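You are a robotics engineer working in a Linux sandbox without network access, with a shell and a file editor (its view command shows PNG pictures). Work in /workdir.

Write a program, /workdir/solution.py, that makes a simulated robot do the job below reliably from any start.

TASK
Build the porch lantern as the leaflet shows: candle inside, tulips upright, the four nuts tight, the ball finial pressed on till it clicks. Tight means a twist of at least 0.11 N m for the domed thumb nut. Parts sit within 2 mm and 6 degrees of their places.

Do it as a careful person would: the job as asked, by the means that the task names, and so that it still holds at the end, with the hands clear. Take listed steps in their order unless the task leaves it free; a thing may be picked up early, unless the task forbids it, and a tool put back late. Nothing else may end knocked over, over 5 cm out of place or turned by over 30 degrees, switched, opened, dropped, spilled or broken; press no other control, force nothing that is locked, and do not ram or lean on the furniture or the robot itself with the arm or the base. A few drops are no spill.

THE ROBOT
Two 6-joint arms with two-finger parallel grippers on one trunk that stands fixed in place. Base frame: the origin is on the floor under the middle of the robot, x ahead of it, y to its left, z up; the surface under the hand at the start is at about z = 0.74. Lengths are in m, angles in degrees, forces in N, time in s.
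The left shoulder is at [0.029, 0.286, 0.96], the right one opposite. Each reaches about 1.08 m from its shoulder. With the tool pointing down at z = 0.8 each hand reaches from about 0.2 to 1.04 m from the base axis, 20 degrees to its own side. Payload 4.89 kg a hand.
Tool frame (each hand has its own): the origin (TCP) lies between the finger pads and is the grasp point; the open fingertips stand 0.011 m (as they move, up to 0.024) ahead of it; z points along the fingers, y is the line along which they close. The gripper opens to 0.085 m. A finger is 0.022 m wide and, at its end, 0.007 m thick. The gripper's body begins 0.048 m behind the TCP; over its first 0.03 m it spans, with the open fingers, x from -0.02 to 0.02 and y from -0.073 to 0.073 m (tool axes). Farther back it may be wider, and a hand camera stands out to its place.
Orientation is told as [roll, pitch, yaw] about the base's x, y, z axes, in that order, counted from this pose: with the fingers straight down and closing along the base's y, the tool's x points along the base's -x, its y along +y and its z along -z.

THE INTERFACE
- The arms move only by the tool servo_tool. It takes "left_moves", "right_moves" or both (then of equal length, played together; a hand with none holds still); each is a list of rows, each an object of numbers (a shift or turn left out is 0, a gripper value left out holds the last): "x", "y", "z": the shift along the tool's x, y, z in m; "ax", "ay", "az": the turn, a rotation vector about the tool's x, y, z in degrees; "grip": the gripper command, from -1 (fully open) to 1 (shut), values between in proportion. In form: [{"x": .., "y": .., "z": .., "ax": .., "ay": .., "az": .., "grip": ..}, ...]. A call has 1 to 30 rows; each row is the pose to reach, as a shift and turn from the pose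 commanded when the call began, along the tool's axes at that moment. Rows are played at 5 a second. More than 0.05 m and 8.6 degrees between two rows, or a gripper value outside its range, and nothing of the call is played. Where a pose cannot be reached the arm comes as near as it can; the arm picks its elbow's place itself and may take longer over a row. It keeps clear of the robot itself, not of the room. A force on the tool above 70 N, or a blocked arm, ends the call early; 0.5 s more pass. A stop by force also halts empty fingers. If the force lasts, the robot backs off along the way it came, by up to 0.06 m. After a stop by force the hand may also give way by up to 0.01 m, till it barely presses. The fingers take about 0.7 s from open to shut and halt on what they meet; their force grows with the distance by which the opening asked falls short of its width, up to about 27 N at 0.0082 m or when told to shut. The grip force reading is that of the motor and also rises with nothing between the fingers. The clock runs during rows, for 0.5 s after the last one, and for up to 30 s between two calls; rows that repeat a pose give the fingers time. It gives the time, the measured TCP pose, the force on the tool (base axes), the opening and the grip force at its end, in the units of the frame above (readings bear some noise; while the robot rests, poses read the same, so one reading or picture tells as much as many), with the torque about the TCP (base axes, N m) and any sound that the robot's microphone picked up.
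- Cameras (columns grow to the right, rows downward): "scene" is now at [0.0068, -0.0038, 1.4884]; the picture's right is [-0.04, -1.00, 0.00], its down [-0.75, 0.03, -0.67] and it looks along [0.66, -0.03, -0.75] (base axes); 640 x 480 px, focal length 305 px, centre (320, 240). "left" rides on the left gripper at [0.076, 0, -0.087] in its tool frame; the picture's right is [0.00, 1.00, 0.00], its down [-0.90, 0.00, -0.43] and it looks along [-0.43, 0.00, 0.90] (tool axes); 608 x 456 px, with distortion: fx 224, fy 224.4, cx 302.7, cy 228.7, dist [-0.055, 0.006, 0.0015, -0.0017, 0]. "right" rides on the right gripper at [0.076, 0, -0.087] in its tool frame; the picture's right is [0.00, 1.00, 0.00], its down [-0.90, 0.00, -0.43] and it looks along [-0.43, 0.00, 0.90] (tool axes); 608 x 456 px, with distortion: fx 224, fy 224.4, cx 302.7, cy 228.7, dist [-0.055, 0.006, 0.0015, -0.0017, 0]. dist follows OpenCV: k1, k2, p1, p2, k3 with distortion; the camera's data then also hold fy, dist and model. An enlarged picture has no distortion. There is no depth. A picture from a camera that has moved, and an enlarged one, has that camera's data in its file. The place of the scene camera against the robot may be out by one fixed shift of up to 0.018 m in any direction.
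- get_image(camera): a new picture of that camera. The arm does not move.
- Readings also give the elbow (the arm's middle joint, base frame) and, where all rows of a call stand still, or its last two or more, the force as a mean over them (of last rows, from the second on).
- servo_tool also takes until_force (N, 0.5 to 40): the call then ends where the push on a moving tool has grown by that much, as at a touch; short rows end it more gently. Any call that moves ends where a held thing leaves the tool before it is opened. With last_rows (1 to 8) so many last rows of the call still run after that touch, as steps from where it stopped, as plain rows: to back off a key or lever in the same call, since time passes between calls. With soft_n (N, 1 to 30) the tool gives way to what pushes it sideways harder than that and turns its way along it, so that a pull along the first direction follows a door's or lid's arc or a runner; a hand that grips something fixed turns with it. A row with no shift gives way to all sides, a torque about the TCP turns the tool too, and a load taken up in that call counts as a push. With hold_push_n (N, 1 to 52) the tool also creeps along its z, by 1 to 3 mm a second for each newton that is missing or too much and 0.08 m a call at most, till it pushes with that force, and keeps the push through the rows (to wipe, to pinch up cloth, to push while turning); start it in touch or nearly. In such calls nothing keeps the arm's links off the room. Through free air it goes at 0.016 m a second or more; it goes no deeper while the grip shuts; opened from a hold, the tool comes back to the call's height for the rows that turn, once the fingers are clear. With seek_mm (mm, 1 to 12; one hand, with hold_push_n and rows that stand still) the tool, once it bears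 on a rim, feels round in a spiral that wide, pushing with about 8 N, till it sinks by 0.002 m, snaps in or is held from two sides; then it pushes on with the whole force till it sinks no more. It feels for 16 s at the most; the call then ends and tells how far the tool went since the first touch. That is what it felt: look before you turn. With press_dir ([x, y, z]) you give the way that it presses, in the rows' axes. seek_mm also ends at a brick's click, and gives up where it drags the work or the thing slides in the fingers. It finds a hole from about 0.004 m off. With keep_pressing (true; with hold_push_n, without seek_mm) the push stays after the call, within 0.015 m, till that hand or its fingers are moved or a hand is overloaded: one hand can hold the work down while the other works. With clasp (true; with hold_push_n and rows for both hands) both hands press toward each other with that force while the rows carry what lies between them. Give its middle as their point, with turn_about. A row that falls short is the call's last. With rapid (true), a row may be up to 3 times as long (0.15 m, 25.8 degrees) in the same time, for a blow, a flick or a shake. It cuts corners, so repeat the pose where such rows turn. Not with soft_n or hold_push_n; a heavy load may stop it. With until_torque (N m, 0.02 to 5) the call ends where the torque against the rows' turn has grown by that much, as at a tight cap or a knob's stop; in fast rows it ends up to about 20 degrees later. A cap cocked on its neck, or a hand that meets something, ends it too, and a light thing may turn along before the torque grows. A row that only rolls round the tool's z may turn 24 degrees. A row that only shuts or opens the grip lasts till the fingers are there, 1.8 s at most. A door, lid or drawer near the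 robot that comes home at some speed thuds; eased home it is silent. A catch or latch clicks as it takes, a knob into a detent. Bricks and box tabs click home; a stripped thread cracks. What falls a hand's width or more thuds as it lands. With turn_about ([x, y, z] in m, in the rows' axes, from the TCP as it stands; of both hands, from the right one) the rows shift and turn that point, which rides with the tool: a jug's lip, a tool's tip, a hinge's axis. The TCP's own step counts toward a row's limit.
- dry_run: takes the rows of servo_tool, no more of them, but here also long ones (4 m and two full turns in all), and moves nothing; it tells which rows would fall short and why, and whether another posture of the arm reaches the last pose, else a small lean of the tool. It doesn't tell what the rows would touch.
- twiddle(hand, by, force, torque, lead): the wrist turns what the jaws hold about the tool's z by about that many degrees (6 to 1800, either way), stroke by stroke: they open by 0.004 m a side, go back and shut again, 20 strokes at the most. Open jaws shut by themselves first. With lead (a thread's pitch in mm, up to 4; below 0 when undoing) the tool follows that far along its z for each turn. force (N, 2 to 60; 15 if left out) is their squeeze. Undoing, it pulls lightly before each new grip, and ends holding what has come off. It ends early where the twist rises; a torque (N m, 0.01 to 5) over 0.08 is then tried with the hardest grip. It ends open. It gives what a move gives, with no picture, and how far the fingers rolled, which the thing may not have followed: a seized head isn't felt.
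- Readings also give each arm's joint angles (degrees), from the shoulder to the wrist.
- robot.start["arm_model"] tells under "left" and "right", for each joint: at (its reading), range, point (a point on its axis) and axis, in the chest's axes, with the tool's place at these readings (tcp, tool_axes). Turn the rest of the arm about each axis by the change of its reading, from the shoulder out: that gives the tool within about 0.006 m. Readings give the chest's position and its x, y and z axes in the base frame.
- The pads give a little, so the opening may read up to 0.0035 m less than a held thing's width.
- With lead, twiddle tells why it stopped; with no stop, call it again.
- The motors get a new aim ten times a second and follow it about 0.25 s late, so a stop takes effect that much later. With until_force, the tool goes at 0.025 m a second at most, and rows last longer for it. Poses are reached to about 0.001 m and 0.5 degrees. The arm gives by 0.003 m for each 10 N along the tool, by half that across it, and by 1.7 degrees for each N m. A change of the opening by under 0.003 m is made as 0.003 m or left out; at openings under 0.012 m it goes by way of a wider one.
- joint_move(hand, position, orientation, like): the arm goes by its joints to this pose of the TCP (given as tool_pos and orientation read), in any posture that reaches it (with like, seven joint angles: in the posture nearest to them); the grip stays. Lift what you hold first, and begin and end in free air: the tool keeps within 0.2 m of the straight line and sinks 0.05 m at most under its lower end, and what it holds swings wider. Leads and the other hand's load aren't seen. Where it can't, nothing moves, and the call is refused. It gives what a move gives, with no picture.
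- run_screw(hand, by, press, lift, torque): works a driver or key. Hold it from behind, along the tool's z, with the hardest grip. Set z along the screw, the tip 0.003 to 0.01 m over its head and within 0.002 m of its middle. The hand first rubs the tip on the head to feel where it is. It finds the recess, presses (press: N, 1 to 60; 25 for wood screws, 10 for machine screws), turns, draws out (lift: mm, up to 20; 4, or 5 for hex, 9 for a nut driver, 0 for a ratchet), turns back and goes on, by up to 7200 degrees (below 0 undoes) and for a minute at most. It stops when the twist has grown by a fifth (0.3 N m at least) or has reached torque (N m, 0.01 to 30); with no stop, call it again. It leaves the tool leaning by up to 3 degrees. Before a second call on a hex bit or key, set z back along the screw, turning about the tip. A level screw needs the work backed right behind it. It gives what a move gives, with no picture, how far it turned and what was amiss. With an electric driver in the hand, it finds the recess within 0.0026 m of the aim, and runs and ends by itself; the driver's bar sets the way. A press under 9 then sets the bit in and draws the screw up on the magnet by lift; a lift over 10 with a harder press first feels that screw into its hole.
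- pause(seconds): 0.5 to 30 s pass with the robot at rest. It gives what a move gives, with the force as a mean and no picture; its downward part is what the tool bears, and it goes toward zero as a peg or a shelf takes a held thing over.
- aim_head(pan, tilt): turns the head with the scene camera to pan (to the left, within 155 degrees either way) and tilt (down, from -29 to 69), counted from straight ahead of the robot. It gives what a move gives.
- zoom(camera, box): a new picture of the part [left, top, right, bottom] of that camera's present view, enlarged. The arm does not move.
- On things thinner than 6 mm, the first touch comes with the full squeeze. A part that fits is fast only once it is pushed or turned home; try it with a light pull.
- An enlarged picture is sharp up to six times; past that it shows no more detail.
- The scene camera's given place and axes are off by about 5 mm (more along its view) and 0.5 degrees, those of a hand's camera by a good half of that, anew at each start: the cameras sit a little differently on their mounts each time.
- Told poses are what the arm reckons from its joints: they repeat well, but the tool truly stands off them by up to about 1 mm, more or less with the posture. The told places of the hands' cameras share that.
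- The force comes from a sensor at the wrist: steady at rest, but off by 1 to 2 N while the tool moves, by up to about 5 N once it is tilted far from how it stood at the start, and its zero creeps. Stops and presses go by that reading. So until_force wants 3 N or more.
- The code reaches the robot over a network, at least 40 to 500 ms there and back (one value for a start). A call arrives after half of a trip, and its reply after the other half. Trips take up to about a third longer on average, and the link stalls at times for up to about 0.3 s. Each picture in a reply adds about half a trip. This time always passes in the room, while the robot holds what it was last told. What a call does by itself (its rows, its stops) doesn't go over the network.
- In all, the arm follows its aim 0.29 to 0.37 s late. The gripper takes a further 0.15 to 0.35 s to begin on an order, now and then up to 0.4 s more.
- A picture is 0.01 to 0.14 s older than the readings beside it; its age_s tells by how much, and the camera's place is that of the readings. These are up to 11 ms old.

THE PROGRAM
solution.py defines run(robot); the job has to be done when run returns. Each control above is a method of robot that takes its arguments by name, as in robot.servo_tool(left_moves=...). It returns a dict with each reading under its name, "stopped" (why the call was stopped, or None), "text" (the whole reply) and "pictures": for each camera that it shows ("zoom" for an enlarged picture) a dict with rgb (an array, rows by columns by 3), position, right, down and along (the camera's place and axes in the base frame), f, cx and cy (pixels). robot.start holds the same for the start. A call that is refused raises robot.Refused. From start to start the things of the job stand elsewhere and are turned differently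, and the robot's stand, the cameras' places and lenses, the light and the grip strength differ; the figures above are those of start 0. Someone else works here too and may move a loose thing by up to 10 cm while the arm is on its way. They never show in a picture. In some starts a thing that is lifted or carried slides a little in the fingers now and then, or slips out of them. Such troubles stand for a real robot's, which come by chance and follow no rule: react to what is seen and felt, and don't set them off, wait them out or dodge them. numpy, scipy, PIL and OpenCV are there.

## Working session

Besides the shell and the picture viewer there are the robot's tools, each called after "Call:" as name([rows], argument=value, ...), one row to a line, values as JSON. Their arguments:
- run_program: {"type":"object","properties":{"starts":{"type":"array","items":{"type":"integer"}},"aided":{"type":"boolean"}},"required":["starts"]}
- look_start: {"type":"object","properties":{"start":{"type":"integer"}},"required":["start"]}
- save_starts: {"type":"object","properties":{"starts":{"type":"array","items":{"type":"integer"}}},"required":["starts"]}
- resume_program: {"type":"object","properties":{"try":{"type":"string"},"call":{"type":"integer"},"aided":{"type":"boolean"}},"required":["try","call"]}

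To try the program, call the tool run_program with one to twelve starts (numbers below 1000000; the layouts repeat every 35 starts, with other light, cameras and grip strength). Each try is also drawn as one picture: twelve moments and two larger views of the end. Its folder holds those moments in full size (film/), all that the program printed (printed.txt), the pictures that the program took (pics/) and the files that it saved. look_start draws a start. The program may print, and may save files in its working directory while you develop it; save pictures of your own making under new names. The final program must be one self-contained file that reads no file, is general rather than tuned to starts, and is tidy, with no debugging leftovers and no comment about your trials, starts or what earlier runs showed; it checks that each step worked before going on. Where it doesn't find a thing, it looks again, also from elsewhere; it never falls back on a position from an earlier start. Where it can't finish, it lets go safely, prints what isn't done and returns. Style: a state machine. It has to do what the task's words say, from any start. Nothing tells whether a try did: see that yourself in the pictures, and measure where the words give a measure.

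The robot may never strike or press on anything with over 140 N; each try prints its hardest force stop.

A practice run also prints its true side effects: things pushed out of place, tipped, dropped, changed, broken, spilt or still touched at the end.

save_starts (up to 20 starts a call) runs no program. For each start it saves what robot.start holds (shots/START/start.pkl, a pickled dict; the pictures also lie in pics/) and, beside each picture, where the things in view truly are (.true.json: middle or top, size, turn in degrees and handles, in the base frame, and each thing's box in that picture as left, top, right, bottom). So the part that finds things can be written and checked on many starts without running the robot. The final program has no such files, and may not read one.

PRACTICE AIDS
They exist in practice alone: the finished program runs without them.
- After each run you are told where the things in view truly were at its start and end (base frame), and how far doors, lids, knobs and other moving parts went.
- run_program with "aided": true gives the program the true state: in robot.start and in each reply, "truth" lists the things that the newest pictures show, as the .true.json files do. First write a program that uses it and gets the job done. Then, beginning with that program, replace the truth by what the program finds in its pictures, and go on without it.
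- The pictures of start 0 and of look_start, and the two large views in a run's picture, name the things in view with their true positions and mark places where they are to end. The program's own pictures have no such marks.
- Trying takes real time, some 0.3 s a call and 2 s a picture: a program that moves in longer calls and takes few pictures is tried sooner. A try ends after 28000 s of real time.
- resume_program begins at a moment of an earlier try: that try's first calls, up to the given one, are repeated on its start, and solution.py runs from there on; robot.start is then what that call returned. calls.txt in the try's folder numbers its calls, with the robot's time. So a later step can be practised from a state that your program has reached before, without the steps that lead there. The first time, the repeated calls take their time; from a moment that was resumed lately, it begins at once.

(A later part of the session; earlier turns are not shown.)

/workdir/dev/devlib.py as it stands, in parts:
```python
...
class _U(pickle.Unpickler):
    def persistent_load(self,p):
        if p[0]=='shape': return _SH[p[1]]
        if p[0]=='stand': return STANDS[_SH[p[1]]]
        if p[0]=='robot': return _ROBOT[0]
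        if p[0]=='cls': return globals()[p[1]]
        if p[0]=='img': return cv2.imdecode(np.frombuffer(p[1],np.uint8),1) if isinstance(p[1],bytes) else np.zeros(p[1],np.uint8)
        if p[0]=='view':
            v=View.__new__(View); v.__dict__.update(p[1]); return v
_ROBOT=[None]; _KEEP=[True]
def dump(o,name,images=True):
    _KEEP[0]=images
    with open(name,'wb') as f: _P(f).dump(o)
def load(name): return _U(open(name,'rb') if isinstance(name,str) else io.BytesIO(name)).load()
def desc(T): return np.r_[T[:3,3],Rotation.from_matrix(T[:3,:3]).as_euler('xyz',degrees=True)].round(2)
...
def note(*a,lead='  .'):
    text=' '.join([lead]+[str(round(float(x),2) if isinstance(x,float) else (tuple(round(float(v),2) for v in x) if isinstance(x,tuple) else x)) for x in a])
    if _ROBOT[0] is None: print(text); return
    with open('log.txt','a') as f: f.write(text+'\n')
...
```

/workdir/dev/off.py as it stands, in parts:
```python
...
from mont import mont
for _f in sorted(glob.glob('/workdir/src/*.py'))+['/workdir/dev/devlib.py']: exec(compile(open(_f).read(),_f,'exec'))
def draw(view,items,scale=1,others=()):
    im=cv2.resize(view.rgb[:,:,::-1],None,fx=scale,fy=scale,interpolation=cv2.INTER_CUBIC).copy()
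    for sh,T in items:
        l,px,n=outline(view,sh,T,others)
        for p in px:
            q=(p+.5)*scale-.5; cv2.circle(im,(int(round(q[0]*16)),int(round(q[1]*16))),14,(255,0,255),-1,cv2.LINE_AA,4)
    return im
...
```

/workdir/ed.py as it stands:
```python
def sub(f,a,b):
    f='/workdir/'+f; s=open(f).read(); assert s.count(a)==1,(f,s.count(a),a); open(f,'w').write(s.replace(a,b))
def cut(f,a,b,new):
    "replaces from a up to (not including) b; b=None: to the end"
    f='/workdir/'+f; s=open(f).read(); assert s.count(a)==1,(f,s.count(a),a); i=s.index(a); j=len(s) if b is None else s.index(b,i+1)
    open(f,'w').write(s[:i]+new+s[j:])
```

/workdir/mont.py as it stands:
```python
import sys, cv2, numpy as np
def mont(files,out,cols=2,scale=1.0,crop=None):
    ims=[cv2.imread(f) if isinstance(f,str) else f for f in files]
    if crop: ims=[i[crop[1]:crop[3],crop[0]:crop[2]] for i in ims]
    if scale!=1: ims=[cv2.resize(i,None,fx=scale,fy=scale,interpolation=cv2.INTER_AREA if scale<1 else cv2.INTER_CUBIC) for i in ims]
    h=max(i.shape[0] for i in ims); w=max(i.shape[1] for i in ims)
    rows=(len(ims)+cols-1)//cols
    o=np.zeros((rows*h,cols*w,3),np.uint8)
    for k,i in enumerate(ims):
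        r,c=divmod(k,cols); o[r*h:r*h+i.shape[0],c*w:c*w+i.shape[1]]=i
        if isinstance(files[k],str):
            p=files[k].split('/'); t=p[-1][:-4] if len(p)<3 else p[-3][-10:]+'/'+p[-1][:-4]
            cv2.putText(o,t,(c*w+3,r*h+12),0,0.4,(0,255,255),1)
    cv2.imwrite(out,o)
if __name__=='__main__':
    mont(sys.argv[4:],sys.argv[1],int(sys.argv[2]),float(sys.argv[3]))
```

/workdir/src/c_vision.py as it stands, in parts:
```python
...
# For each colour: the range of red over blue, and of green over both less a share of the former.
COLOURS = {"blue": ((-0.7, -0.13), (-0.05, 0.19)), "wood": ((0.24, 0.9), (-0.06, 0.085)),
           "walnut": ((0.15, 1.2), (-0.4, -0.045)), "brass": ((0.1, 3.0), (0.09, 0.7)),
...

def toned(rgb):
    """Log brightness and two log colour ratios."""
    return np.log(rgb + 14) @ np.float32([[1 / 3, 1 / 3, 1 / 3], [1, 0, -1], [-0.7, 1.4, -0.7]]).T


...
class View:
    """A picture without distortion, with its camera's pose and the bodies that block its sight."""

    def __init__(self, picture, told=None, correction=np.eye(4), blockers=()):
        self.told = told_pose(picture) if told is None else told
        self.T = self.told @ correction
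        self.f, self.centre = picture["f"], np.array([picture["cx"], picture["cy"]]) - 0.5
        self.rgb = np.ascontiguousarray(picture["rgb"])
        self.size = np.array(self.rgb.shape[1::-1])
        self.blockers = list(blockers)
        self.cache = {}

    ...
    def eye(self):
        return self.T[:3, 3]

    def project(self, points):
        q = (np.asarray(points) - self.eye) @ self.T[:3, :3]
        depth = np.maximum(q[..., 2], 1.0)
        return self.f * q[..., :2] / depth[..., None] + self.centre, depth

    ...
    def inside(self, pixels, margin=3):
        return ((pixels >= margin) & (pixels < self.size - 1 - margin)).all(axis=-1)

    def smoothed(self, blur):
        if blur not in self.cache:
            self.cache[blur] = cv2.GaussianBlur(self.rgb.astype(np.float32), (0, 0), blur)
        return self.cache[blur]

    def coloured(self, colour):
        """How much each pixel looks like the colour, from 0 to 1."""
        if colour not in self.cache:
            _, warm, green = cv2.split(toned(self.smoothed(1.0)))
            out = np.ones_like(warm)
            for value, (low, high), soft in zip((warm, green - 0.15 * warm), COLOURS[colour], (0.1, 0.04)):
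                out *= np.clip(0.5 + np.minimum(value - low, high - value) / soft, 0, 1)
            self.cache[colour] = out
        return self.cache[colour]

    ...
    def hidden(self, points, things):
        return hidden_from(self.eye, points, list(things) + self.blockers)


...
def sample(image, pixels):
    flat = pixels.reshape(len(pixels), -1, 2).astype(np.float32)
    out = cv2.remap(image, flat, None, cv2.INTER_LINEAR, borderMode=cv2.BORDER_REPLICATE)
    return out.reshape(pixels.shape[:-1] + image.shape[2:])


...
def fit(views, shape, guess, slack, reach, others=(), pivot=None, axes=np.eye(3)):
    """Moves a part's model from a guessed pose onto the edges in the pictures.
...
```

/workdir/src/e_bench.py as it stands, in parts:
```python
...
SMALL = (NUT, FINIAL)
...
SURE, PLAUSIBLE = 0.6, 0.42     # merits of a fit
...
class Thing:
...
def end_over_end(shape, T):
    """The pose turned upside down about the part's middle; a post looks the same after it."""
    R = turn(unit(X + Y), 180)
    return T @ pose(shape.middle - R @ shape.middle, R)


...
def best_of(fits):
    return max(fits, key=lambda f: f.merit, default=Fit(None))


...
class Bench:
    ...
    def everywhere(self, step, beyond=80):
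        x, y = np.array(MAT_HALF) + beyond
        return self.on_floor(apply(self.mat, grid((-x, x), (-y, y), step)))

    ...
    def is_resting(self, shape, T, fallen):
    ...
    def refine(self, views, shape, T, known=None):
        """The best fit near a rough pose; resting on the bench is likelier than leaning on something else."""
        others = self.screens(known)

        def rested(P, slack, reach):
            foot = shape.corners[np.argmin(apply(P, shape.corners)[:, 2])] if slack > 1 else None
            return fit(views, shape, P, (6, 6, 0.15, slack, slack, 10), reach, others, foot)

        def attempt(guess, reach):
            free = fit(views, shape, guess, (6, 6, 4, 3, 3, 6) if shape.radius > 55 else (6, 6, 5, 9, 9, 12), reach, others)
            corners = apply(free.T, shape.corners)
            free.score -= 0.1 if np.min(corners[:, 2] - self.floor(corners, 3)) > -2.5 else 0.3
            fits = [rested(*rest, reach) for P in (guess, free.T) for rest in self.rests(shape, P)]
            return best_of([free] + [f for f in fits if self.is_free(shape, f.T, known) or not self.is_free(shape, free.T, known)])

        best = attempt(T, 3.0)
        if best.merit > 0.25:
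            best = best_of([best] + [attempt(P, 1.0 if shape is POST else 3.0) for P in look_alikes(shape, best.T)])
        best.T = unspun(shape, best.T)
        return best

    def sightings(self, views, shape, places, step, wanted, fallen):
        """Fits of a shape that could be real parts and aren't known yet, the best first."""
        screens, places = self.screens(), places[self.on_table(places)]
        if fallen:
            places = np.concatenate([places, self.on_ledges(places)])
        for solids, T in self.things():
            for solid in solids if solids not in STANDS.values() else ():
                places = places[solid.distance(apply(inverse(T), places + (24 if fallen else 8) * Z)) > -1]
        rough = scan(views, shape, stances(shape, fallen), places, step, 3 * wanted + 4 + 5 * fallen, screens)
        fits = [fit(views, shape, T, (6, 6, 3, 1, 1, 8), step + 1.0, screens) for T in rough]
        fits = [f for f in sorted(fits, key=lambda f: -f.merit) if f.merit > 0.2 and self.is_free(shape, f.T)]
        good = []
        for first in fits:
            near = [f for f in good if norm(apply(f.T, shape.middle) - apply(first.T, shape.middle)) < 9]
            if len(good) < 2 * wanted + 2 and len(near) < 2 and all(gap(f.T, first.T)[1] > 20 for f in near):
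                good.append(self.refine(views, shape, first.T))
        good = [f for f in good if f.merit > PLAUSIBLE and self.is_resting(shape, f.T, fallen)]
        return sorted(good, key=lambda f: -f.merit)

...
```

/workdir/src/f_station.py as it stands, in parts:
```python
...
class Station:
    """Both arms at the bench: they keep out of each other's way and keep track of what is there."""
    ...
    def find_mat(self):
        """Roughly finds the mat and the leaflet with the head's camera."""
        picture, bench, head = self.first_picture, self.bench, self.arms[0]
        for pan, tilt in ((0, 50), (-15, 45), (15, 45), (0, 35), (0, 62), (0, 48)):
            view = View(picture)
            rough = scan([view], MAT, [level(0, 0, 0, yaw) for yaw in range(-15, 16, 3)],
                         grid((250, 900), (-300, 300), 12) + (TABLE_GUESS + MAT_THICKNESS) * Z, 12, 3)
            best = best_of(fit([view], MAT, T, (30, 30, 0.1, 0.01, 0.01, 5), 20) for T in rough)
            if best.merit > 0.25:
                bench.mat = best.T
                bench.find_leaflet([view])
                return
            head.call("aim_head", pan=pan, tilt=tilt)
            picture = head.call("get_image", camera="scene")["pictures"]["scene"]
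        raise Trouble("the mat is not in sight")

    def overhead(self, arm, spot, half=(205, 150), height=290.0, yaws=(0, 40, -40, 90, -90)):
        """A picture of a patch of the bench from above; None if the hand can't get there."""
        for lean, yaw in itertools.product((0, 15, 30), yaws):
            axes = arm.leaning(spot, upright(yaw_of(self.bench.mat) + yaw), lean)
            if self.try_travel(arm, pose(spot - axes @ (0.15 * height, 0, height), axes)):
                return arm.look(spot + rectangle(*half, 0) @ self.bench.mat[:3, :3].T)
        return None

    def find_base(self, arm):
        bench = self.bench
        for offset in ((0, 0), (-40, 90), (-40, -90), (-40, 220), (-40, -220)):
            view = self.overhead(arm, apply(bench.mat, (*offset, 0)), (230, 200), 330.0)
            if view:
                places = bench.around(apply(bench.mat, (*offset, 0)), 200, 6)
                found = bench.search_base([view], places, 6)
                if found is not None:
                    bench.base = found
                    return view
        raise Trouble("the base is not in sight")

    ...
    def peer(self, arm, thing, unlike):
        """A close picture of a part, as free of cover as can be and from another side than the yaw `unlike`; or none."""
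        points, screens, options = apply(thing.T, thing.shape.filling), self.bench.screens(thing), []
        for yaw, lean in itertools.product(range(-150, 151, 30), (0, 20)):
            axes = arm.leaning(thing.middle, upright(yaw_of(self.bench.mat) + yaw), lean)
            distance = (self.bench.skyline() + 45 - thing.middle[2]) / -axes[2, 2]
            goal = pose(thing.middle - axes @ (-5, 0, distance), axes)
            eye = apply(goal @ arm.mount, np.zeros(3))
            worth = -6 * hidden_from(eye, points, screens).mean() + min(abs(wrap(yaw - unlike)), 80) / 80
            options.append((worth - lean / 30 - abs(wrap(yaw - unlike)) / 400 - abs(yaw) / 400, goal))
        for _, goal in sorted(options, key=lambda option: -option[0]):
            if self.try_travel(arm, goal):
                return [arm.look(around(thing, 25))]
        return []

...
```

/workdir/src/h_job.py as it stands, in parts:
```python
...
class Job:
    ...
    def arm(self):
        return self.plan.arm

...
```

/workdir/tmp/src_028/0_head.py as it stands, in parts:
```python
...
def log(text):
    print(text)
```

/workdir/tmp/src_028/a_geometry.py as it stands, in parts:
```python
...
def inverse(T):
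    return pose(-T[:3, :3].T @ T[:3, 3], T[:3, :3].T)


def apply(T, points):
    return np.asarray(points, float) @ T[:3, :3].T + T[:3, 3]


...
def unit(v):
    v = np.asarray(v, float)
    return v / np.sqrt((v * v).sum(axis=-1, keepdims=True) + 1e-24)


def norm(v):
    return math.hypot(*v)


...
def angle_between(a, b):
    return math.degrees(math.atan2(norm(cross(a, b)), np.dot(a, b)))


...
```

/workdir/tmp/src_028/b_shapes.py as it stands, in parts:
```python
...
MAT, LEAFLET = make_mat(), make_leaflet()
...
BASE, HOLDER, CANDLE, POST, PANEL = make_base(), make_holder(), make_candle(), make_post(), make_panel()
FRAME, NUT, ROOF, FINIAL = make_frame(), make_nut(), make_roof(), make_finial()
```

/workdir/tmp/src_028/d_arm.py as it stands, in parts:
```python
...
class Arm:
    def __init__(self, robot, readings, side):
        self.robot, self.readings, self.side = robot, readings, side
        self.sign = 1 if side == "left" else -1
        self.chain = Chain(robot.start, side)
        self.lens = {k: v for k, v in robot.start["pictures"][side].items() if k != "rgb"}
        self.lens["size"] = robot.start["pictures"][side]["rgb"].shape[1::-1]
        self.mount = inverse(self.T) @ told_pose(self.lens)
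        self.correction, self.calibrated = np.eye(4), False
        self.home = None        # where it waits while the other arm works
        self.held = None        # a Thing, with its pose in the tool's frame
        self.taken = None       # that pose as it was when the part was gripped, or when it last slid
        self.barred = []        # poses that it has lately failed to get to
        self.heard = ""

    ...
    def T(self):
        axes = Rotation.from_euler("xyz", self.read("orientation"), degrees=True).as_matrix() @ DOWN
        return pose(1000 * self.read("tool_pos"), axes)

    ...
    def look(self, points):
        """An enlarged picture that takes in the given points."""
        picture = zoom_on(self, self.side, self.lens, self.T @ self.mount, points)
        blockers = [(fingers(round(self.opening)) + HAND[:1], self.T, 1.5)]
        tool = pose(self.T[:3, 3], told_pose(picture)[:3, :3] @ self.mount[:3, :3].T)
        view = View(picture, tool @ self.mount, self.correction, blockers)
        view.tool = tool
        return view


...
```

View /workdir/tmp/m.png

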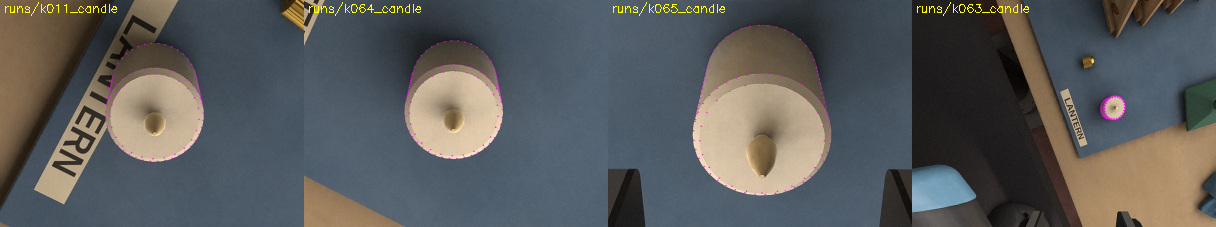

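```bash
cd /workdir/dev; ls ../runs | tr '\n' ' '; cat > t_col.py <<'E'
from off import *
import re
rows=[]
for d in sorted(glob.glob('/workdir/runs/0[23]*_start*')):
    run=os.path.basename(d)
    if int(run[:3])<25 or not os.path.exists(d+'/log.txt'): continue
    # side of each kept picture
    side={}; last=None
    for l in open(d+'/log.txt'):
        m=re.match(r' \[\d+ t=\d+ k(\d+)\] (\w+) (\w*) ?(\w*)',l)
        if m: 
            if last and last[1] in('locate','lift','check','align'):
                for k in range(last[0],int(m[1])): side[k]=(last[2],last[1])
            last=(int(m[1]),m[2],m[4])
    for k,(s,state) in side.items():
        f=f'{d}/k{k:03d}.pkl'
        if not os.path.exists(f): continue
        try: v,items,others=load(f)
        except Exception as e: continue
        v.cache={}; sh,T=items[0]
        tone=toned(v.smoothed(1.0))
        pts=apply(T,sh.filling); px=v.project(pts)[0]; seen=v.inside(px)&~v.hidden(pts,others)
        if seen.sum()<8: continue
        t=sample(tone,px[seen][:,None])[:,0]
        small=tone[::6,::6].reshape(-1,3); blue=small[(small[:,1]<-0.1)&(small[:,0]>3.7)]
        rows.append((run,s,state,sh.name,np.median(t,axis=0),np.percentile(t,[15,85],axis=0),np.median(blue,axis=0) if len(blue)>600 else None))
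pickle.dump(rows,open('/workdir/tmp/col.pkl','wb')); print(len(rows))
E
time python3 t_col.py
```

```text
001_start0 004_start0 005_start0 005_start2 005_start5 006_start0 007_start13 007_start15 007_start19 007_start2 007_start22 007_start4 008_start22 009_start0 009_start13 009_start2 009_start22 009_start4 009_start5 010_start0 010_start22 011_start22 012_start22 013_start22 014_start13 014_start22 014_start4 015_start13 015_start22 015_start4 016_start13 016_start22 016_start4 017_start13 018_start13 019_start22 020_start22 021_start22 022_start22 023_start22 024_start13 024_start22 024_start4 024_start5 025_start11 025_start13 025_start2 025_start23 025_start4 025_start5 027_start35 027_start36 027_start38 027_start41 027_start42 027_start43 027_start44 027_start45 027_start49 027_start51 028_start12 028_start15 028_start17 028_start18 028_start19 028_start20 028_start36 028_start38 028_start41 028_start44 029_start70 029_start71 029_start72 029_start73 029_start74 029_start76 029_start77 029_start78 030_start10 030_start11 030_start14 030_start16 030_start21 030_start22 030_start23 030_start24 030_start38 030_start44 6966
real	2m27.422s
user	1m54.788s
sys	0m28.485s
```

```bash
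cd /workdir/dev; cat > t_col2.py <<'E'
import pickle,numpy as np,collections
np.set_printoptions(precision=2,suppress=True,linewidth=200)
rows=pickle.load(open('/workdir/tmp/col.pkl','rb'))
by=collections.defaultdict(lambda:collections.defaultdict(list))
for run,s,state,name,t,p,blue in rows:
    if state in('locate','lift') or name=='base': by[run,s][name].append(t)
    if blue is not None and state=='locate': by[run,s]['mat'].append(blue)
names=['mat','base','candle','holder','post','panel','frame','nut','roof','finial']
med={k:{n:np.median(v,axis=0) for n,v in d.items()} for k,d in by.items() if 'mat' in d}
ref=np.median([m['mat'] for m in med.values()],axis=0); print('mat ref',ref)
for n in names:
    a=np.array([m[n] for m in med.values() if n in m]); c=np.array([m['mat']-ref for m in med.values() if n in m])
    w,g=a[:,1],a[:,2]-.15*a[:,1]; b=a-c; w2,g2=b[:,1],b[:,2]-.15*b[:,1]
    print(f'{n:7s} n={len(a):3d} bright {a[:,0].min():.1f}..{a[:,0].max():.1f} warm {w.min():.2f}..{w.max():.2f} sd {w.std():.3f} -> {w2.min():.2f}..{w2.max():.2f} sd {w2.std():.3f} | green {g.min():.3f}..{g.max():.3f} sd {g.std():.3f} -> {g2.min():.3f}..{g2.max():.3f} sd {g2.std():.3f}  slope',np.polyfit(c[:,1],a[:,1],1)[0].round(2),np.polyfit(c[:,2],a[:,2],1)[0].round(2))
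for k,m in med.items():
    if '16' in k[0]: print(k,{n:v for n,v in m.items()})
E
python3 t_col2.py
```

```text
mat ref [ 4.39 -0.35  0.05]
mat     n= 85 bright 4.2..4.7 warm -0.44..-0.22 sd 0.043 -> -0.35..-0.35 sd 0.000 | green 0.051..0.127 sd 0.015 -> 0.101..0.101 sd 0.000  slope 1.0 1.0
base    n= 85 bright 4.1..4.9 warm 0.28..0.50 sd 0.040 -> 0.32..0.41 sd 0.018 | green -0.032..0.045 sd 0.015 -> -0.002..0.026 sd 0.004  slope 0.86 0.98
candle  n= 44 bright 4.5..5.2 warm 0.06..0.26 sd 0.043 -> 0.13..0.20 sd 0.014 | green 0.001..0.087 sd 0.017 -> 0.043..0.064 sd 0.004  slope 0.91 1.02
holder  n= 43 bright 4.2..5.0 warm 0.74..1.29 sd 0.100 -> 0.79..1.29 sd 0.089 | green 0.191..0.282 sd 0.018 -> 0.223..0.283 sd 0.009  slope 1.04 0.87
post    n= 46 bright 3.7..4.0 warm 0.38..0.60 sd 0.046 -> 0.40..0.57 sd 0.028 | green -0.156..-0.035 sd 0.018 -> -0.133..-0.022 sd 0.015  slope 1.04 0.58
panel   n= 42 bright 4.3..5.0 warm 0.30..0.51 sd 0.044 -> 0.36..0.40 sd 0.009 | green -0.017..0.050 sd 0.017 -> 0.011..0.027 sd 0.003  slope 0.97 1.01
frame   n= 40 bright 4.6..4.9 warm 0.29..0.45 sd 0.037 -> 0.33..0.37 sd 0.010 | green -0.018..0.046 sd 0.013 -> 0.012..0.023 sd 0.003  slope 1.01 0.98
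nut     n= 55 bright 4.0..4.4 warm 0.73..0.96 sd 0.042 -> 0.80..0.88 sd 0.016 | green 0.184..0.254 sd 0.016 -> 0.216..0.231 sd 0.004  slope 0.91 1.07
roof    n= 40 bright 4.0..4.5 warm -0.32..-0.12 sd 0.042 -> -0.27..-0.20 sd 0.014 | green 0.372..0.444 sd 0.015 -> 0.402..0.433 sd 0.008  slope 0.93 0.82
finial  n= 44 bright 4.0..4.4 warm 0.76..0.98 sd 0.046 -> 0.80..0.91 sd 0.023 | green 0.188..0.254 sd 0.016 -> 0.220..0.238 sd 0.004  slope 0.94 1.04
('030_start16', 'right') {'holder': array([4.81, 1.01, 0.34], dtype=float32), 'mat': array([ 4.67, -0.25,  0.01], dtype=float32), 'base': array([4.74, 0.47, 0.04], dtype=float32), 'candle': array([5.16, 0.26, 0.04], dtype=float32)}
```

```bash
cd /workdir/dev; cat >> t_col2.py <<'E'
print()
for n in names[1:]:
  for states in (('locate',),('lift','align','check')):
    lo=[];hi=[];md=[]
    for run,s,state,name,t,p,blue in rows:
        if name==n and state in states and (run,s) in med:
            c=med[run,s]['mat']-ref; t2=t-c; q=p-c
            md.append((t2[1],t2[2]-.15*t2[1])); lo.append((q[0,1],q[0,2]-.15*t2[1])); hi.append((q[1,1],q[1,2]-.15*t2[1]))
    if md: print(f'{n:7s}',states[0][:4],len(md),'warm lo',np.percentile(lo,[3,50],axis=0)[:,0],'med',np.percentile(md,[2,50,98],axis=0)[:,0],'hi',np.percentile(hi,[50,97],axis=0)[:,0],'| green lo',(100*np.percentile(lo,[3,50],axis=0)[:,1]).round(1),'med',(100*np.percentile(md,[2,50,98],axis=0)[:,1]).round(1),'hi',(100*np.percentile(hi,[50,97],axis=0)[:,1]).round(1))
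E
python3 t_col2.py | tail -18; cd ..; python3 mont.py tmp/m.png 4 0.6 runs/030_start16/k03[6-9]_candle.jpg runs/030_start16/k04[0-3]_candle.jpg
```

```text
base    lift 2382 warm lo [-0.22  0.3 ] med [0.16 0.37 0.43] hi [0.43 0.58] | green lo [-10.3  -0.1] med [-2.4  1.7 27.4] hi [ 2.9 33.2]
candle  loca 127 warm lo [0.1  0.13] med [0.12 0.15 0.19] hi [0.21 0.29] | green lo [3.9 4.7] med [4.6 5.4 6.5] hi [6.7 7.9]
candle  lift 174 warm lo [0.07 0.13] med [0.12 0.18 0.24] hi [0.23 0.29] | green lo [2.9 4.3] med [4.1 5.3 6.1] hi [6.6 7.6]
holder  loca 92 warm lo [0.5  0.82] med [0.53 0.87 1.08] hi [1.41 1.69] | green lo [16.3 22.7] med [21.8 24.9 27.3] hi [37.1 51.2]
holder  lift 153 warm lo [0.63 0.83] med [0.84 0.92 1.37] hi [1.48 1.66] | green lo [13.7 20.4] med [21.1 23.5 28.2] hi [36.1 47.1]
post    loca 364 warm lo [0.29 0.38] med [0.35 0.46 0.56] hi [0.52 0.61] | green lo [-16.1 -14.2] med [-13.5 -12.   -9.5] hi [-9.9 -6.9]
post    lift 514 warm lo [0.27 0.4 ] med [0.4 0.5 0.6] hi [0.56 0.64] | green lo [-16.1 -14. ] med [-13.8 -11.6  -8.4] hi [-9.4 -6.1]
panel   loca 327 warm lo [0.29 0.35] med [0.33 0.4  0.51] hi [0.45 0.69] | green lo [-2.1  0.5] med [-0.3  1.8  3.3] hi [2.9 4.1]
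panel   lift 623 warm lo [0.29 0.33] med [0.32 0.38 0.42] hi [0.42 0.47] | green lo [-1.6  1.1] med [0.1 2.2 3.5] hi [3.2 4.4]
frame   loca 96 warm lo [0.3  0.32] med [0.34 0.36 0.38] hi [0.41 0.43] | green lo [0.3 1. ] med [1.2 1.8 2.4] hi [2.7 3.3]
frame   lift 141 warm lo [0.24 0.27] med [0.29 0.32 0.35] hi [0.39 0.43] | green lo [0.1 1.1] med [1.1 2.1 3. ] hi [3.2 3.9]
nut     loca 687 warm lo [0.33 0.66] med [0.71 0.83 0.91] hi [0.91 1.02] | green lo [12.7 17.1] med [21.  22.7 24.2] hi [25.4 28.5]
nut     lift 720 warm lo [0.5  0.72] med [0.76 0.87 0.96] hi [0.98 1.13] | green lo [ 0.7 13.4] med [17.5 21.3 23.2] hi [24.8 27.3]
roof    loca 110 warm lo [-0.29 -0.27] med [-0.27 -0.24 -0.21] hi [-0.2  -0.17] | green lo [32.1 36.5] med [39.  41.6 43.3] hi [43.9 45.2]
roof    lift 152 warm lo [-0.28 -0.24] med [-0.26 -0.21 -0.16] hi [-0.16 -0.13] | green lo [30.6 34.7] med [36.6 38.8 40.9] hi [41.7 43.3]
finial  loca 152 warm lo [0.56 0.77] med [0.82 0.87 0.92] hi [0.94 1.04] | green lo [18.1 20.6] med [21.7 22.8 23.8] hi [24.5 25.7]
finial  lift 152 warm lo [0.49 0.71] med [0.8  0.88 0.91] hi [0.96 1.04] | green lo [-2.2 13.3] med [19.8 22.1 23.6] hi [24.6 25.8]
```

View /workdir/tmp/m.png

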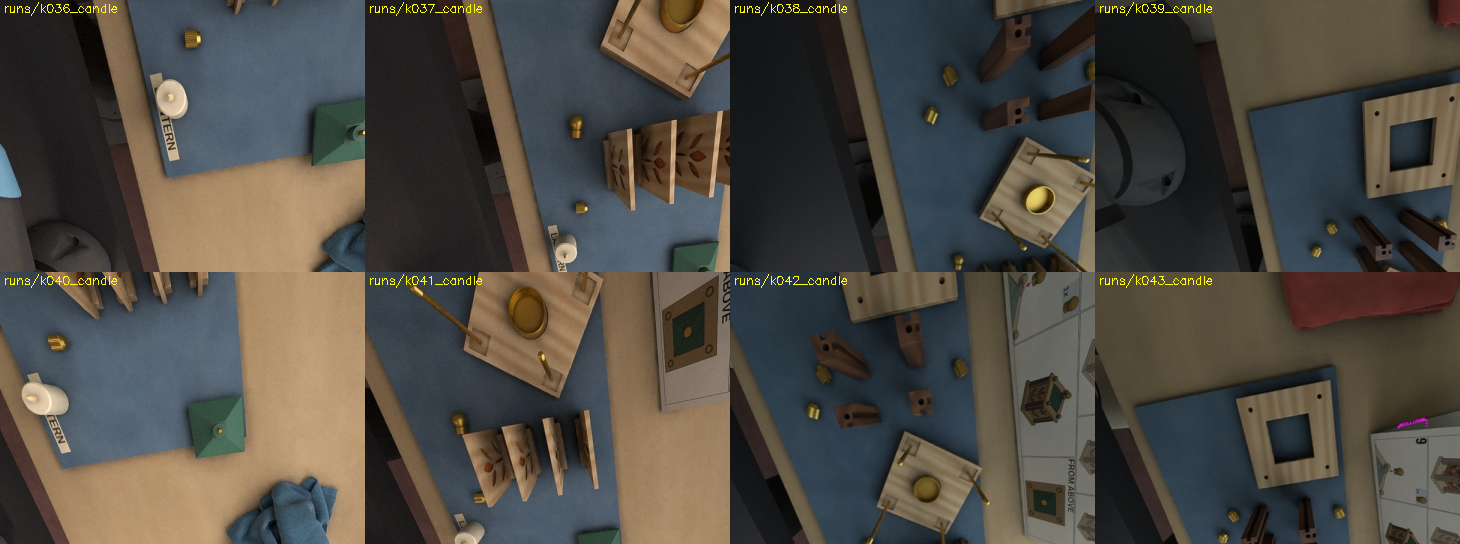

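```bash
cd /workdir; python3 - <<'E'
from ed import *
cut('src/c_vision.py','COLOURS = {','def toned','''COLOURS = {"blue": ((-0.7, -0.1), (-0.05, 0.19)), "wood": ((0.23, 0.9), (-0.06, 0.085)),
           "walnut": ((0.15, 1.2), (-0.4, -0.045)), "brass": ((0.1, 3.0), (0.09, 0.7)),
           "green": ((-0.6, 0.1), (0.16, 0.7)), "wax": ((0.02, 0.31), (0.01, 0.11)),
           "paper": ((-0.12, 0.24), (-0.05, 0.12))}
MAT_TONE = np.float32([0, -0.35, 0.05])     # the mat's colour ratios for a camera without a colour cast


''')
sub('src/c_vision.py','''correction=np.eye(4), blockers=()):
        self.told''','''correction=np.eye(4), blockers=(), cast=np.zeros(3, np.float32)):
        self.told''')
sub('src/c_vision.py','''        self.blockers = list(blockers)
''','''        self.blockers, self.cast = list(blockers), cast
''')
sub('src/c_vision.py','''    def coloured(self, colour):''','''    def balance(self, points):
        """Measures the camera's colour cast at points on the mat, where that is bare."""
        pixels = self.project(points)[0]
        tones = sample(toned(self.smoothed(2.0)), pixels[:, None])[self.inside(pixels), 0]
        bare = tones[(tones[:, 0] > 3.7) & (tones[:, 1] < -0.1)]
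        if len(bare) > 100:
            self.cast, self.cache = (np.median(bare, axis=0) - MAT_TONE) * np.float32([0, 1, 1]), {}
        return self.cast

    def coloured(self, colour):''')
sub('src/c_vision.py','cv2.split(toned(self.smoothed(1.0)))','cv2.split(toned(self.smoothed(1.0)) - self.cast)')
sub('src/d_arm.py','''        self.correction, self.calibrated = np.eye(4), False
''','''        self.correction, self.calibrated = np.eye(4), False
        self.cast = np.zeros(3, np.float32)
''')
sub('src/d_arm.py','self.correction, blockers)','self.correction, blockers, self.cast)')
sub('src/f_station.py','''                bench.mat = best.T
''','''                bench.mat = best.T
                view.balance(bench.everywhere(10, -30))
''')
sub('src/f_station.py','''            if view:
                places =''','''            if view:
                arm.cast = view.balance(bench.everywhere(10, -30))
                note("cast", arm.side, 100 * arm.cast)
                places =''')
sub('src/e_bench.py','''        good = [f for f in good if f.merit > PLAUSIBLE and self.is_resting(shape, f.T, fallen)]
''','''        good = [f for f in good if f.merit > PLAUSIBLE and (f.count > 50 or shape in SMALL) and self.is_resting(shape, f.T, fallen)]
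''')
sub('src/f_station.py','itertools.product(range(-150, 151, 30), (0, 20)):','itertools.product(range(-150, 151, 30), (0, 20, -20)):')
sub('src/f_station.py','worth - lean / 30 -','worth - abs(lean) / 30 -')
sub('src/f_station.py','itertools.product((0, 15, 30), yaws):','itertools.product((0, 15, 30, -20), yaws):')
sub('dev/devlib.py','v=View.__new__(View); v.__dict__','v=View.__new__(View); v.cast=np.zeros(3,np.float32); v.__dict__')
E
cd dev; cat > t_flip.py <<'E'
from off import *
import re
out=[]
for d in sorted(glob.glob('/workdir/runs/030_start*')):
    last=None; ks=[]
    for l in open(d+'/log.txt'):
        m=re.match(r' \[(\d+) t=\d+ k(\d+)\] (\w+) (\w*) ?(\w*)',l)
        if m:
            if last and last[1]=='locate' and m[3]=='grasp' and int(m[2])-last[0]==2: ks.append(last)
            last=(int(m[2]),m[3],int(m[1]))
    for k,_,n in ks:
        a,items,o=load(f'{d}/k{k:03d}.pkl'); b,items,o=load(f'{d}/k{k+1:03d}.pkl'); sh,T=items[0]
        if sh is not NUT or Thing(sh,T).tilt<40: continue
        bench=load(f'{d}/ck{n:04d}_choose.pkl')[0].bench
        known=min(bench.loose,key=lambda t:norm(t.middle-apply(T,sh.middle)))
        la=look_alikes; look_alikes=lambda *a:[]
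        r=[]
        for vs in ([a],[b],[a,b]):
            f=bench.refine(vs,sh,T,known); g=bench.refine(vs,sh,end_over_end(sh,f.T),known); r.append(f.merit-g.merit)
        look_alikes=la
        out.append(r+[angle_between(known.T[:3,2],T[:3,2]),angle_between(b.tool[:3,2],T[:3,2])])
        a.cache=b.cache={}
print(np.array(out))
E
time python3 t_flip.py; ls /workdir/shots | head -50 | tr '\n' ' '
```

```text
[[  0.     0.     0.     1.02 125.28]
 [ -0.    -0.    -0.     1.4  125.45]
 [ -0.01  -0.     0.     3.58  90.  ]
 [  0.     0.     0.     0.37 124.71]
 [  0.01  -0.     0.     0.02  75.1 ]
 [ -0.    -0.    -0.     0.14 124.88]
 [  0.    -0.    -0.     1.05  89.95]
 [ -0.     0.    -0.     0.24  89.92]
 [  0.    -0.    -0.     0.13  90.29]
 [  0.     0.    -0.   178.21 124.93]
 [  0.    -0.    -0.01   1.12 126.39]
 [ -0.     0.    -0.     1.06 124.73]
 [ -0.    -0.     0.     2.08 125.88]
 [ -0.     0.    -0.     0.57  89.81]
 [ -0.01  -0.    -0.     1.2  124.76]
 [ -0.    -0.    -0.01   2.55 125.2 ]
 [  0.     0.     0.     2.99  90.08]
 [  0.    -0.    -0.     0.06 125.22]
 [ -0.     0.     0.     1.18  90.24]
 [  0.    -0.     0.     0.42 124.91]
 [  0.01  -0.     0.     3.53  57.17]
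 [  0.02  -0.     0.     1.94  61.97]
 [ -0.01  -0.     0.     0.41 124.99]
 [ -0.    -0.     0.     3.14  89.88]
 [ -0.     0.     0.     0.14 124.74]
 [ -0.    -0.    -0.     0.43 125.13]
 [  0.01  -0.     0.     0.23 124.91]
 [ -0.     0.01   0.     3.4   90.08]
 [  0.    -0.     0.     0.04  89.87]
 [ -0.    -0.     0.     0.17 125.17]
 [ -0.    -0.    -0.     1.49  90.13]
 [ -0.     0.     0.     1.73 124.99]
 [ -0.    -0.     0.     0.69 124.94]
 [  0.01   0.    -0.     0.27 125.09]
 [  0.    -0.01  -0.     2.7   75.03]
 [  0.    -0.    -0.     0.16 125.25]
 [ -0.     0.24  -0.     2.99  89.98]
 [  0.    -0.    -0.     1.78 124.95]
 [  0.    -0.01  -0.     0.1  124.89]
 [  0.     0.    -0.     1.28  90.02]
 [  0.    -0.     0.     0.37 124.89]
 [  0.03  -0.    -0.     2.06  90.16]
 [ -0.     0.    -0.     0.09  90.13]
 [ -0.    -0.    -0.     0.12 124.8 ]
 [ -0.    -0.     0.     0.61 117.87]
 [  0.    -0.    -0.     0.19 124.84]
 [ -0.     0.     0.     1.21 124.94]
 [  0.    -0.    -0.     2.06  90.22]
 [ -0.     0.     0.     1.04 124.82]
 [  0.01  -0.    -0.     0.53 125.14]
 [ -0.    -0.     0.     0.58 125.12]
 [  0.    -0.    -0.     0.18 125.04]
 [  0.01  -0.     0.11   0.67 117.78]
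 [ -0.01  -0.     0.     1.17 118.  ]
 [ -0.    -0.    -0.     0.1   90.08]
 [  0.    -0.     0.     0.12 125.37]
 [  0.     0.     0.     4.13  90.55]
 [  0.     0.     0.     0.06 125.03]
 [ -0.    -0.     0.   178.59  90.21]
 [ -0.    -0.     0.     0.25 124.99]
 [  0.     0.     0.     0.21 124.78]
 [ -0.     0.     0.     2.31 124.99]
 [ -0.    -0.    -0.     0.18 125.09]
 [ -0.     0.01  -0.     0.15  90.04]
 [ -0.    -0.    -0.     0.4  124.5 ]
 [  0.01   0.    -0.     0.12 124.68]]
0 1 10 11 12 13 14 15 16 17 18 19 2 20 21 22 23 24 3 4 5 6 7 8 9 
real	1m3.155s
user	1m2.493s
sys	0m0.721s
```

```bash
cd /workdir/dev; sed -i 's/la=look_alikes; look_alikes=lambda \*a:\[\]/import off; la=off.look_alikes; off.look_alikes=lambda *a:[]/; s/        look_alikes=la/        off.look_alikes=la/' t_flip.py; sed -i 's/^print(np.array(out))/o=np.array(out)\nfor lo,hi in ((0,80),(80,100),(100,180)):\n    s=o[(o[:,4]>lo)\&(o[:,4]<=hi)]; print(lo,hi,len(s)); print(np.sort(s[:,:3],axis=0).T)/' t_flip.py; python3 t_flip.py
```

```text
0 80 4
[[0.24 0.27 0.28 0.31]
 [0.26 0.28 0.28 0.32]
 [0.25 0.28 0.34 0.36]]
80 100 20
[[0.24 0.26 0.26 0.27 0.27 0.27 0.28 0.29 0.3  0.31 0.31 0.31 0.31 0.33 0.33 0.35 0.36 0.36 0.37 0.37]
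 [0.22 0.23 0.24 0.24 0.27 0.27 0.27 0.27 0.32 0.33 0.33 0.34 0.34 0.35 0.37 0.37 0.37 0.38 0.4  0.41]
 [0.25 0.25 0.28 0.28 0.29 0.32 0.34 0.35 0.35 0.36 0.36 0.38 0.38 0.39 0.39 0.39 0.41 0.41 0.41 0.43]]
100 180 42
[[ 0.24  0.25  0.27  0.28  0.28  0.28  0.28  0.28  0.28  0.28  0.28  0.29  0.3   0.3   0.3   0.3   0.3   0.31  0.31  0.31  0.31  0.31  0.31  0.32  0.32  0.32  0.32  0.32  0.33  0.33  0.33  0.34
   0.35  0.36  0.36  0.37  0.38  0.38  0.38  0.39  0.41  0.42]
 [-0.03 -0.01 -0.   -0.    0.    0.    0.    0.01  0.01  0.01  0.01  0.01  0.01  0.01  0.01  0.02  0.02  0.02  0.02  0.02  0.02  0.02  0.02  0.02  0.03  0.03  0.03  0.03  0.03  0.03  0.03  0.04
   0.04  0.04  0.04  0.05  0.06  0.07  0.08  0.09  0.1   0.16]
 [ 0.11  0.11  0.18  0.18  0.2   0.21  0.22  0.22  0.23  0.24  0.25  0.28  0.29  0.29  0.29  0.29  0.3   0.3   0.3   0.3   0.31  0.31  0.31  0.31  0.31  0.32  0.32  0.33  0.33  0.34  0.35  0.35
   0.36  0.36  0.36  0.36  0.36  0.36  0.36  0.37  0.37  0.38]]
```

```bash
cd /workdir; python3 - <<'E'
from ed import *
sub('src/e_bench.py','''            best = best_of([best] + [attempt(P, 1.0 if shape is POST else 3.0) for P in look_alikes(shape, best.T)])
''','''            rival = best_of(attempt(P, 1.0 if shape is POST else 3.0) for P in look_alikes(shape, best.T))
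            best = rival if rival.merit > best.merit + (0.08 if known and shape is not POST else 0) else best
''')
E
cd dev; cat > t_wb.py <<'E'
from off import *
class R:
    def __init__(s,start): s.start=start
for n in range(25):
    st=pickle.load(open(f'/workdir/shots/{n}/start.pkl','rb'))
    s=Station(R(st)); s.find_mat(); b=s.bench
    v=View(s.first_picture); c=v.balance(b.everywhere(10,-30))
    if b.leaflet is None: print(n,c,'NO LEAFLET'); continue
    px=v.project(apply(b.leaflet,LEAFLET.filling))[0]; t=sample(toned(v.smoothed(1.)),px[:,None])[:,0]-c; t=np.median(t,axis=0)
    print(n,(100*c).round(1),'paper',t[0].round(2),t[1].round(2),(t[2]-.15*t[1]).round(3),desc(inverse(b.mat)@b.leaflet))
E
time python3 t_wb.py; cat > t_wb2.py <<'E'
from off import *
import collections
rows=pickle.load(open('/workdir/tmp/col.pkl','rb')); by=collections.defaultdict(list)
for run,s,state,name,t,p,blue in rows:
    if blue is not None and state=='locate': by[run,s].append(blue)
for d in sorted(glob.glob('/workdir/runs/030_start*')):
    run=os.path.basename(d); b=load(sorted(glob.glob(d+'/ck*_choose.pkl'))[0])[0].bench
    fs=sorted(glob.glob(d+'/pics/*_zoom.json'),key=lambda f:int(os.path.basename(f).split('_')[0]))
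    p=json.load(open(fs[0])); p['rgb']=cv2.imread(fs[0][:-4]+'png')[:,:,::-1]; v=View(p)
    print(run,os.path.basename(fs[0]),(100*v.balance(b.everywhere(10,-30))).round(1),(100*(np.median(by[run,'left'],axis=0)-MAT_TONE))[1:].round(1) if by[run,'left'] else None)
E
python3 t_wb2.py
```

```text
0 [0.  3.8 0.1] paper 4.62 0.08 0.029 [236.53 -32.12 -19.17  -0.18  -0.03  -6.36]
1 [ 0.  -2.2 -0.4] paper 4.57 0.07 0.031 [194.57  54.59 -16.54  -0.12   0.15  -1.96]
2 [ 0.   4.6 -0.9] paper 4.61 0.07 0.028 [216.75 -50.67  -5.3    0.17   0.12  -0.93]
3 [0.  1.4 0.8] paper 4.8 0.06 0.028 [213.21  49.94  -2.84  -0.04   0.15  -0.56]
4 [ 0.  -1.2 -0.7] paper 4.77 0.07 0.031 [222.79  21.86   3.94  -0.04   0.15   0.3 ]
5 [ 0.  -0.9  0.9] paper 4.79 0.06 0.029 [197.46 -38.7   -3.4    0.15   0.1    0.05]
6 [ 0.   5.4 -0.1] paper 4.5 0.09 0.027 [209.16  66.86  -8.19   0.06   0.12  -3.47]
7 [ 0.  -1.9  1.8] paper 4.51 0.06 0.034 [204.09  46.75  -5.12   0.05   0.01   0.9 ]
8 [ 0.   3.9 -0.5] paper 4.47 0.06 0.03 [184.89  60.2   -2.49  -0.03   0.39  -3.71]
9 [ 0.   5.1 -2.2] paper 4.66 0.07 0.03 [216.11  -9.98  -1.96  -0.13   0.04  -8.  ]
10 [ 0.  -2.7 -0.6] paper 4.58 0.07 0.033 [218.84  73.27 -10.45  -0.38   0.37  -6.61]
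11 [ 0.  -2.2  1.2] paper 4.76 0.07 0.03 [229.13  82.88  -8.44  -0.07   0.11  -0.75]
12 [ 0.   8.2 -1.1] paper 4.8 0.06 0.03 [196.18 -40.91  -1.66  -0.12   0.21  -0.13]
13 [ 0.   2.7 -0.1] paper 4.81 0.07 0.032 [191.46  66.78   2.95   0.12   0.81   1.46]
14 [ 0.   5.5 -0.8] paper 4.87 0.08 0.03 [206.73   2.84  -4.07  -0.12   0.27  -4.76]
15 [ 0.   4.4 -0.8] paper 4.77 0.06 0.029 [219.22 -67.64  -9.06   0.12   0.23   4.45]
16 [ 0.  -0.3  2.9] paper 4.62 0.06 0.03 [215.21  72.27   2.72  -0.17   0.51   4.01]
17 [ 0.  -0.6  1. ] paper 4.56 0.06 0.032 [217.61  42.09 -11.65   0.21   0.11   6.24]
18 [0.  3.1 0.1] paper 4.94 0.07 0.032 [210.64  63.95  -5.44  -0.16   0.24   8.99]
19 [ 0.  -6.4  1.4] paper 4.85 0.07 0.029 [200.93  39.04   0.49  -0.58   0.68  -5.77]
20 [ 0.   2.1 -0.9] paper 4.62 0.1 0.031 [ 233.32 -186.44    0.06    0.01    0.03    2.07]
21 [ 0.   2.9 -0.4] paper 4.7 0.08 0.029 [196.29   8.99  -7.03   0.14   0.19   2.43]
22 [0.  3.1 0.6] paper 4.74 0.05 0.034 [227.04 -19.24  -1.58   0.37   0.14  12.04]
23 [ 0.  -1.7  0.9] paper 4.73 0.06 0.03 [193.3  -27.49  -8.18  -0.12   0.57   4.62]
24 [ 0.  10.2 -1. ] paper 4.61 0.08 0.03 [216.69  94.56  -7.56  -0.37   0.08  -9.2 ]
030_start10 004_zoom.json [ 0.  -0.6 -1.2] [-0.1 -1. ]
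030_start11 004_zoom.json [0.  2.6 0.3] [3.1 0.2]
030_start14 004_zoom.json [ 0.  -0.9  0.6] [-0.8  0.7]
030_start16 004_zoom.json [ 0.  -1.6  0.3] None
030_start21 004_zoom.json [0.  1.9 0.2] [2.7 0.2]
030_start22 004_zoom.json [ 0.  -0.7 -1.2] [-1.  -1.2]
030_start23 004_zoom.json [0.  3.5 1.7] [3.7 1.9]
030_start24 004_zoom.json [0.  2.8 1.1] [3.5 1.6]
030_start38 004_zoom.json [ 0.   4.5 -0.4] [ 4.9 -0.3]
030_start44 004_zoom.json [ 0.  -3.8 -1.9] [-3.9 -2.1]
real	0m11.318s
user	0m10.318s
sys	0m1.142s
```

```bash
cd /workdir/dev; cat > t_lf.py <<'E'
from off import *
class R:
    def __init__(s,start): s.start=start
ims=[]
for n in map(int,sys.argv[1:]):
    st=pickle.load(open(f'/workdir/shots/{n}/start.pkl','rb'))
    s=Station(R(st)); s.find_mat(); b=s.bench
    v=View(s.first_picture); v.balance(b.everywhere(10,-30))
    f=fit([v],LEAFLET,b.leaflet,(30,30,8,.5,.5,8),2); print(n,f.score,f.colour,f.count)
    ims.append(draw(v,[(LEAFLET,b.leaflet),(MAT,b.mat)],1.5)[:450,180:780])
cv2.imwrite('/workdir/tmp/m.png',np.vstack([np.hstack(ims[:2]),np.hstack(ims[2:4])]))
E
python3 t_lf.py 20 24 22 0
```

```text
20 0.5589254052752116 0.7618945240974426 120
24 0.6341620487542294 0.8802188038825989 120
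22 0.8349956554014172 0.9062333703041077 120
0 0.7320691884582442 0.8473626375198364 120
```

View /workdir/tmp/m.png

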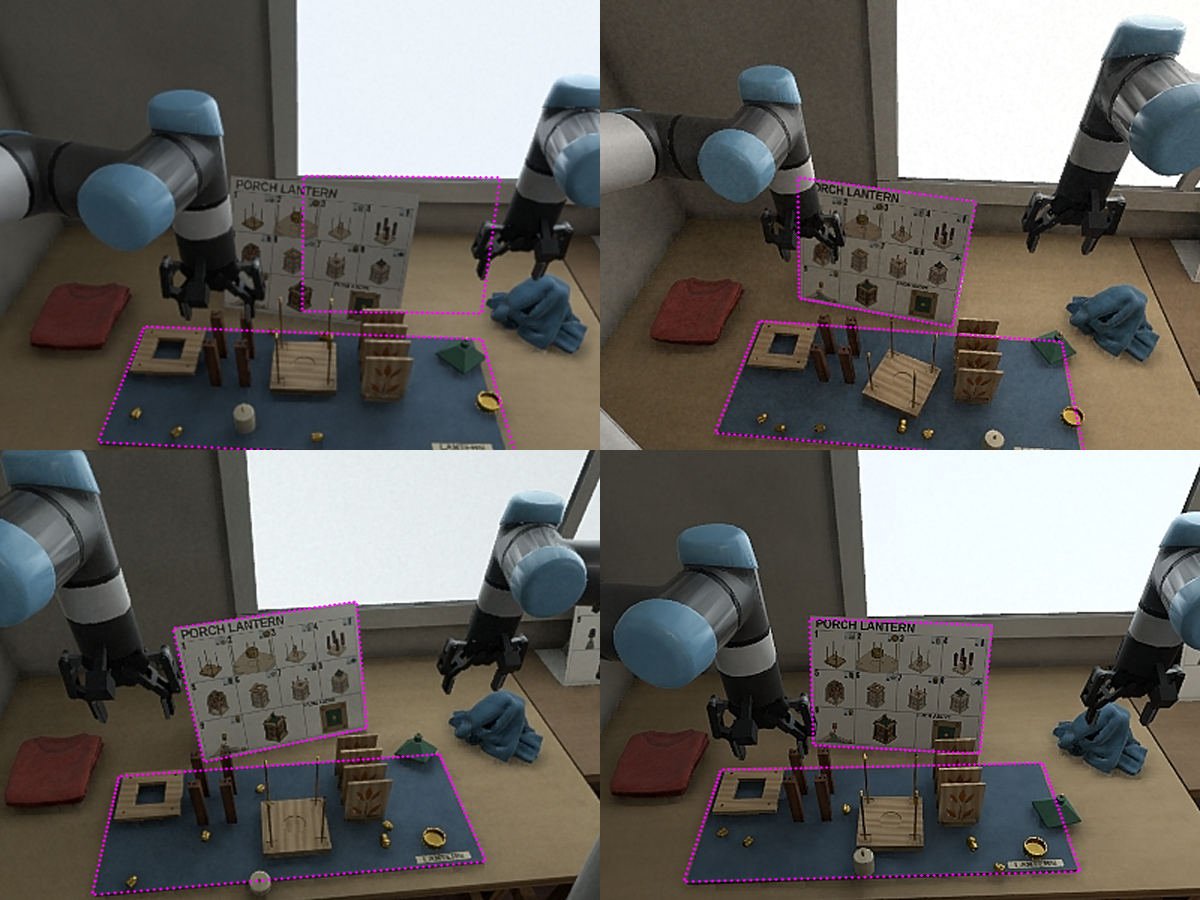

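```bash
cd /workdir/dev; cat > t_lf2.py <<'E'
from off import *
class R:
    def __init__(s,start): s.start=start
ims=[]
u,w=np.meshgrid(np.arange(225,-225,-.5),np.arange(312,-15,-.5)); up=unit((140,0,262))
for n in range(25):
    if n==20: continue
    st=pickle.load(open(f'/workdir/shots/{n}/start.pkl','rb'))
    s=Station(R(st)); s.find_mat(); b=s.bench; v=View(s.first_picture)
    pts=w[...,None]*up+u[...,None]*Y
    im=cv2.remap(v.rgb,v.project(apply(b.leaflet,pts))[0].astype(np.float32),None,cv2.INTER_CUBIC).astype(float)
    ims.append(im/np.median(im)*180)
m=np.median(ims,axis=0); cv2.imwrite('/workdir/tmp/m.png',m[:,:,::-1])
from scipy.signal import find_peaks
g=m.mean(axis=2)
c=np.percentile(g[130:420],85,axis=0); p,i=find_peaks(-c,prominence=5); print(u[0,p],i['prominences'])
c=np.percentile(g[:,60:-60],85,axis=1); p,i=find_peaks(-c,prominence=5); print(w[p,0],i['prominences'])
E
python3 t_lf2.py
```

```text
[ 212.   199.5  150.5  116.5   99.    55.5   -1.   -11.   -34.5  -49.5  -57.   -67.   -86.5 -101.  -110.  -130.5 -151.5 -158.5 -164.  -200.5 -208. ] [ 7.35 25.51 18.27  7.02 38.78 27.1  40.75  7.15  8.78 17.88  6.03 10.05  5.98 42.45  8.07 15.02 36.77  5.79 18.09 35.45 17.29]
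[301.  277.  267.  199.  180.5 164.  108.   92.5   7.5  -5. ] [10.67  7.48 24.76  6.53 38.99  5.1   8.35 39.54 12.52 13.53][ WARN:0@13.346] global loadsave.cpp:1063 imwrite_ Unsupported depth image for selected encoder is fallbacked to CV_8U.
```

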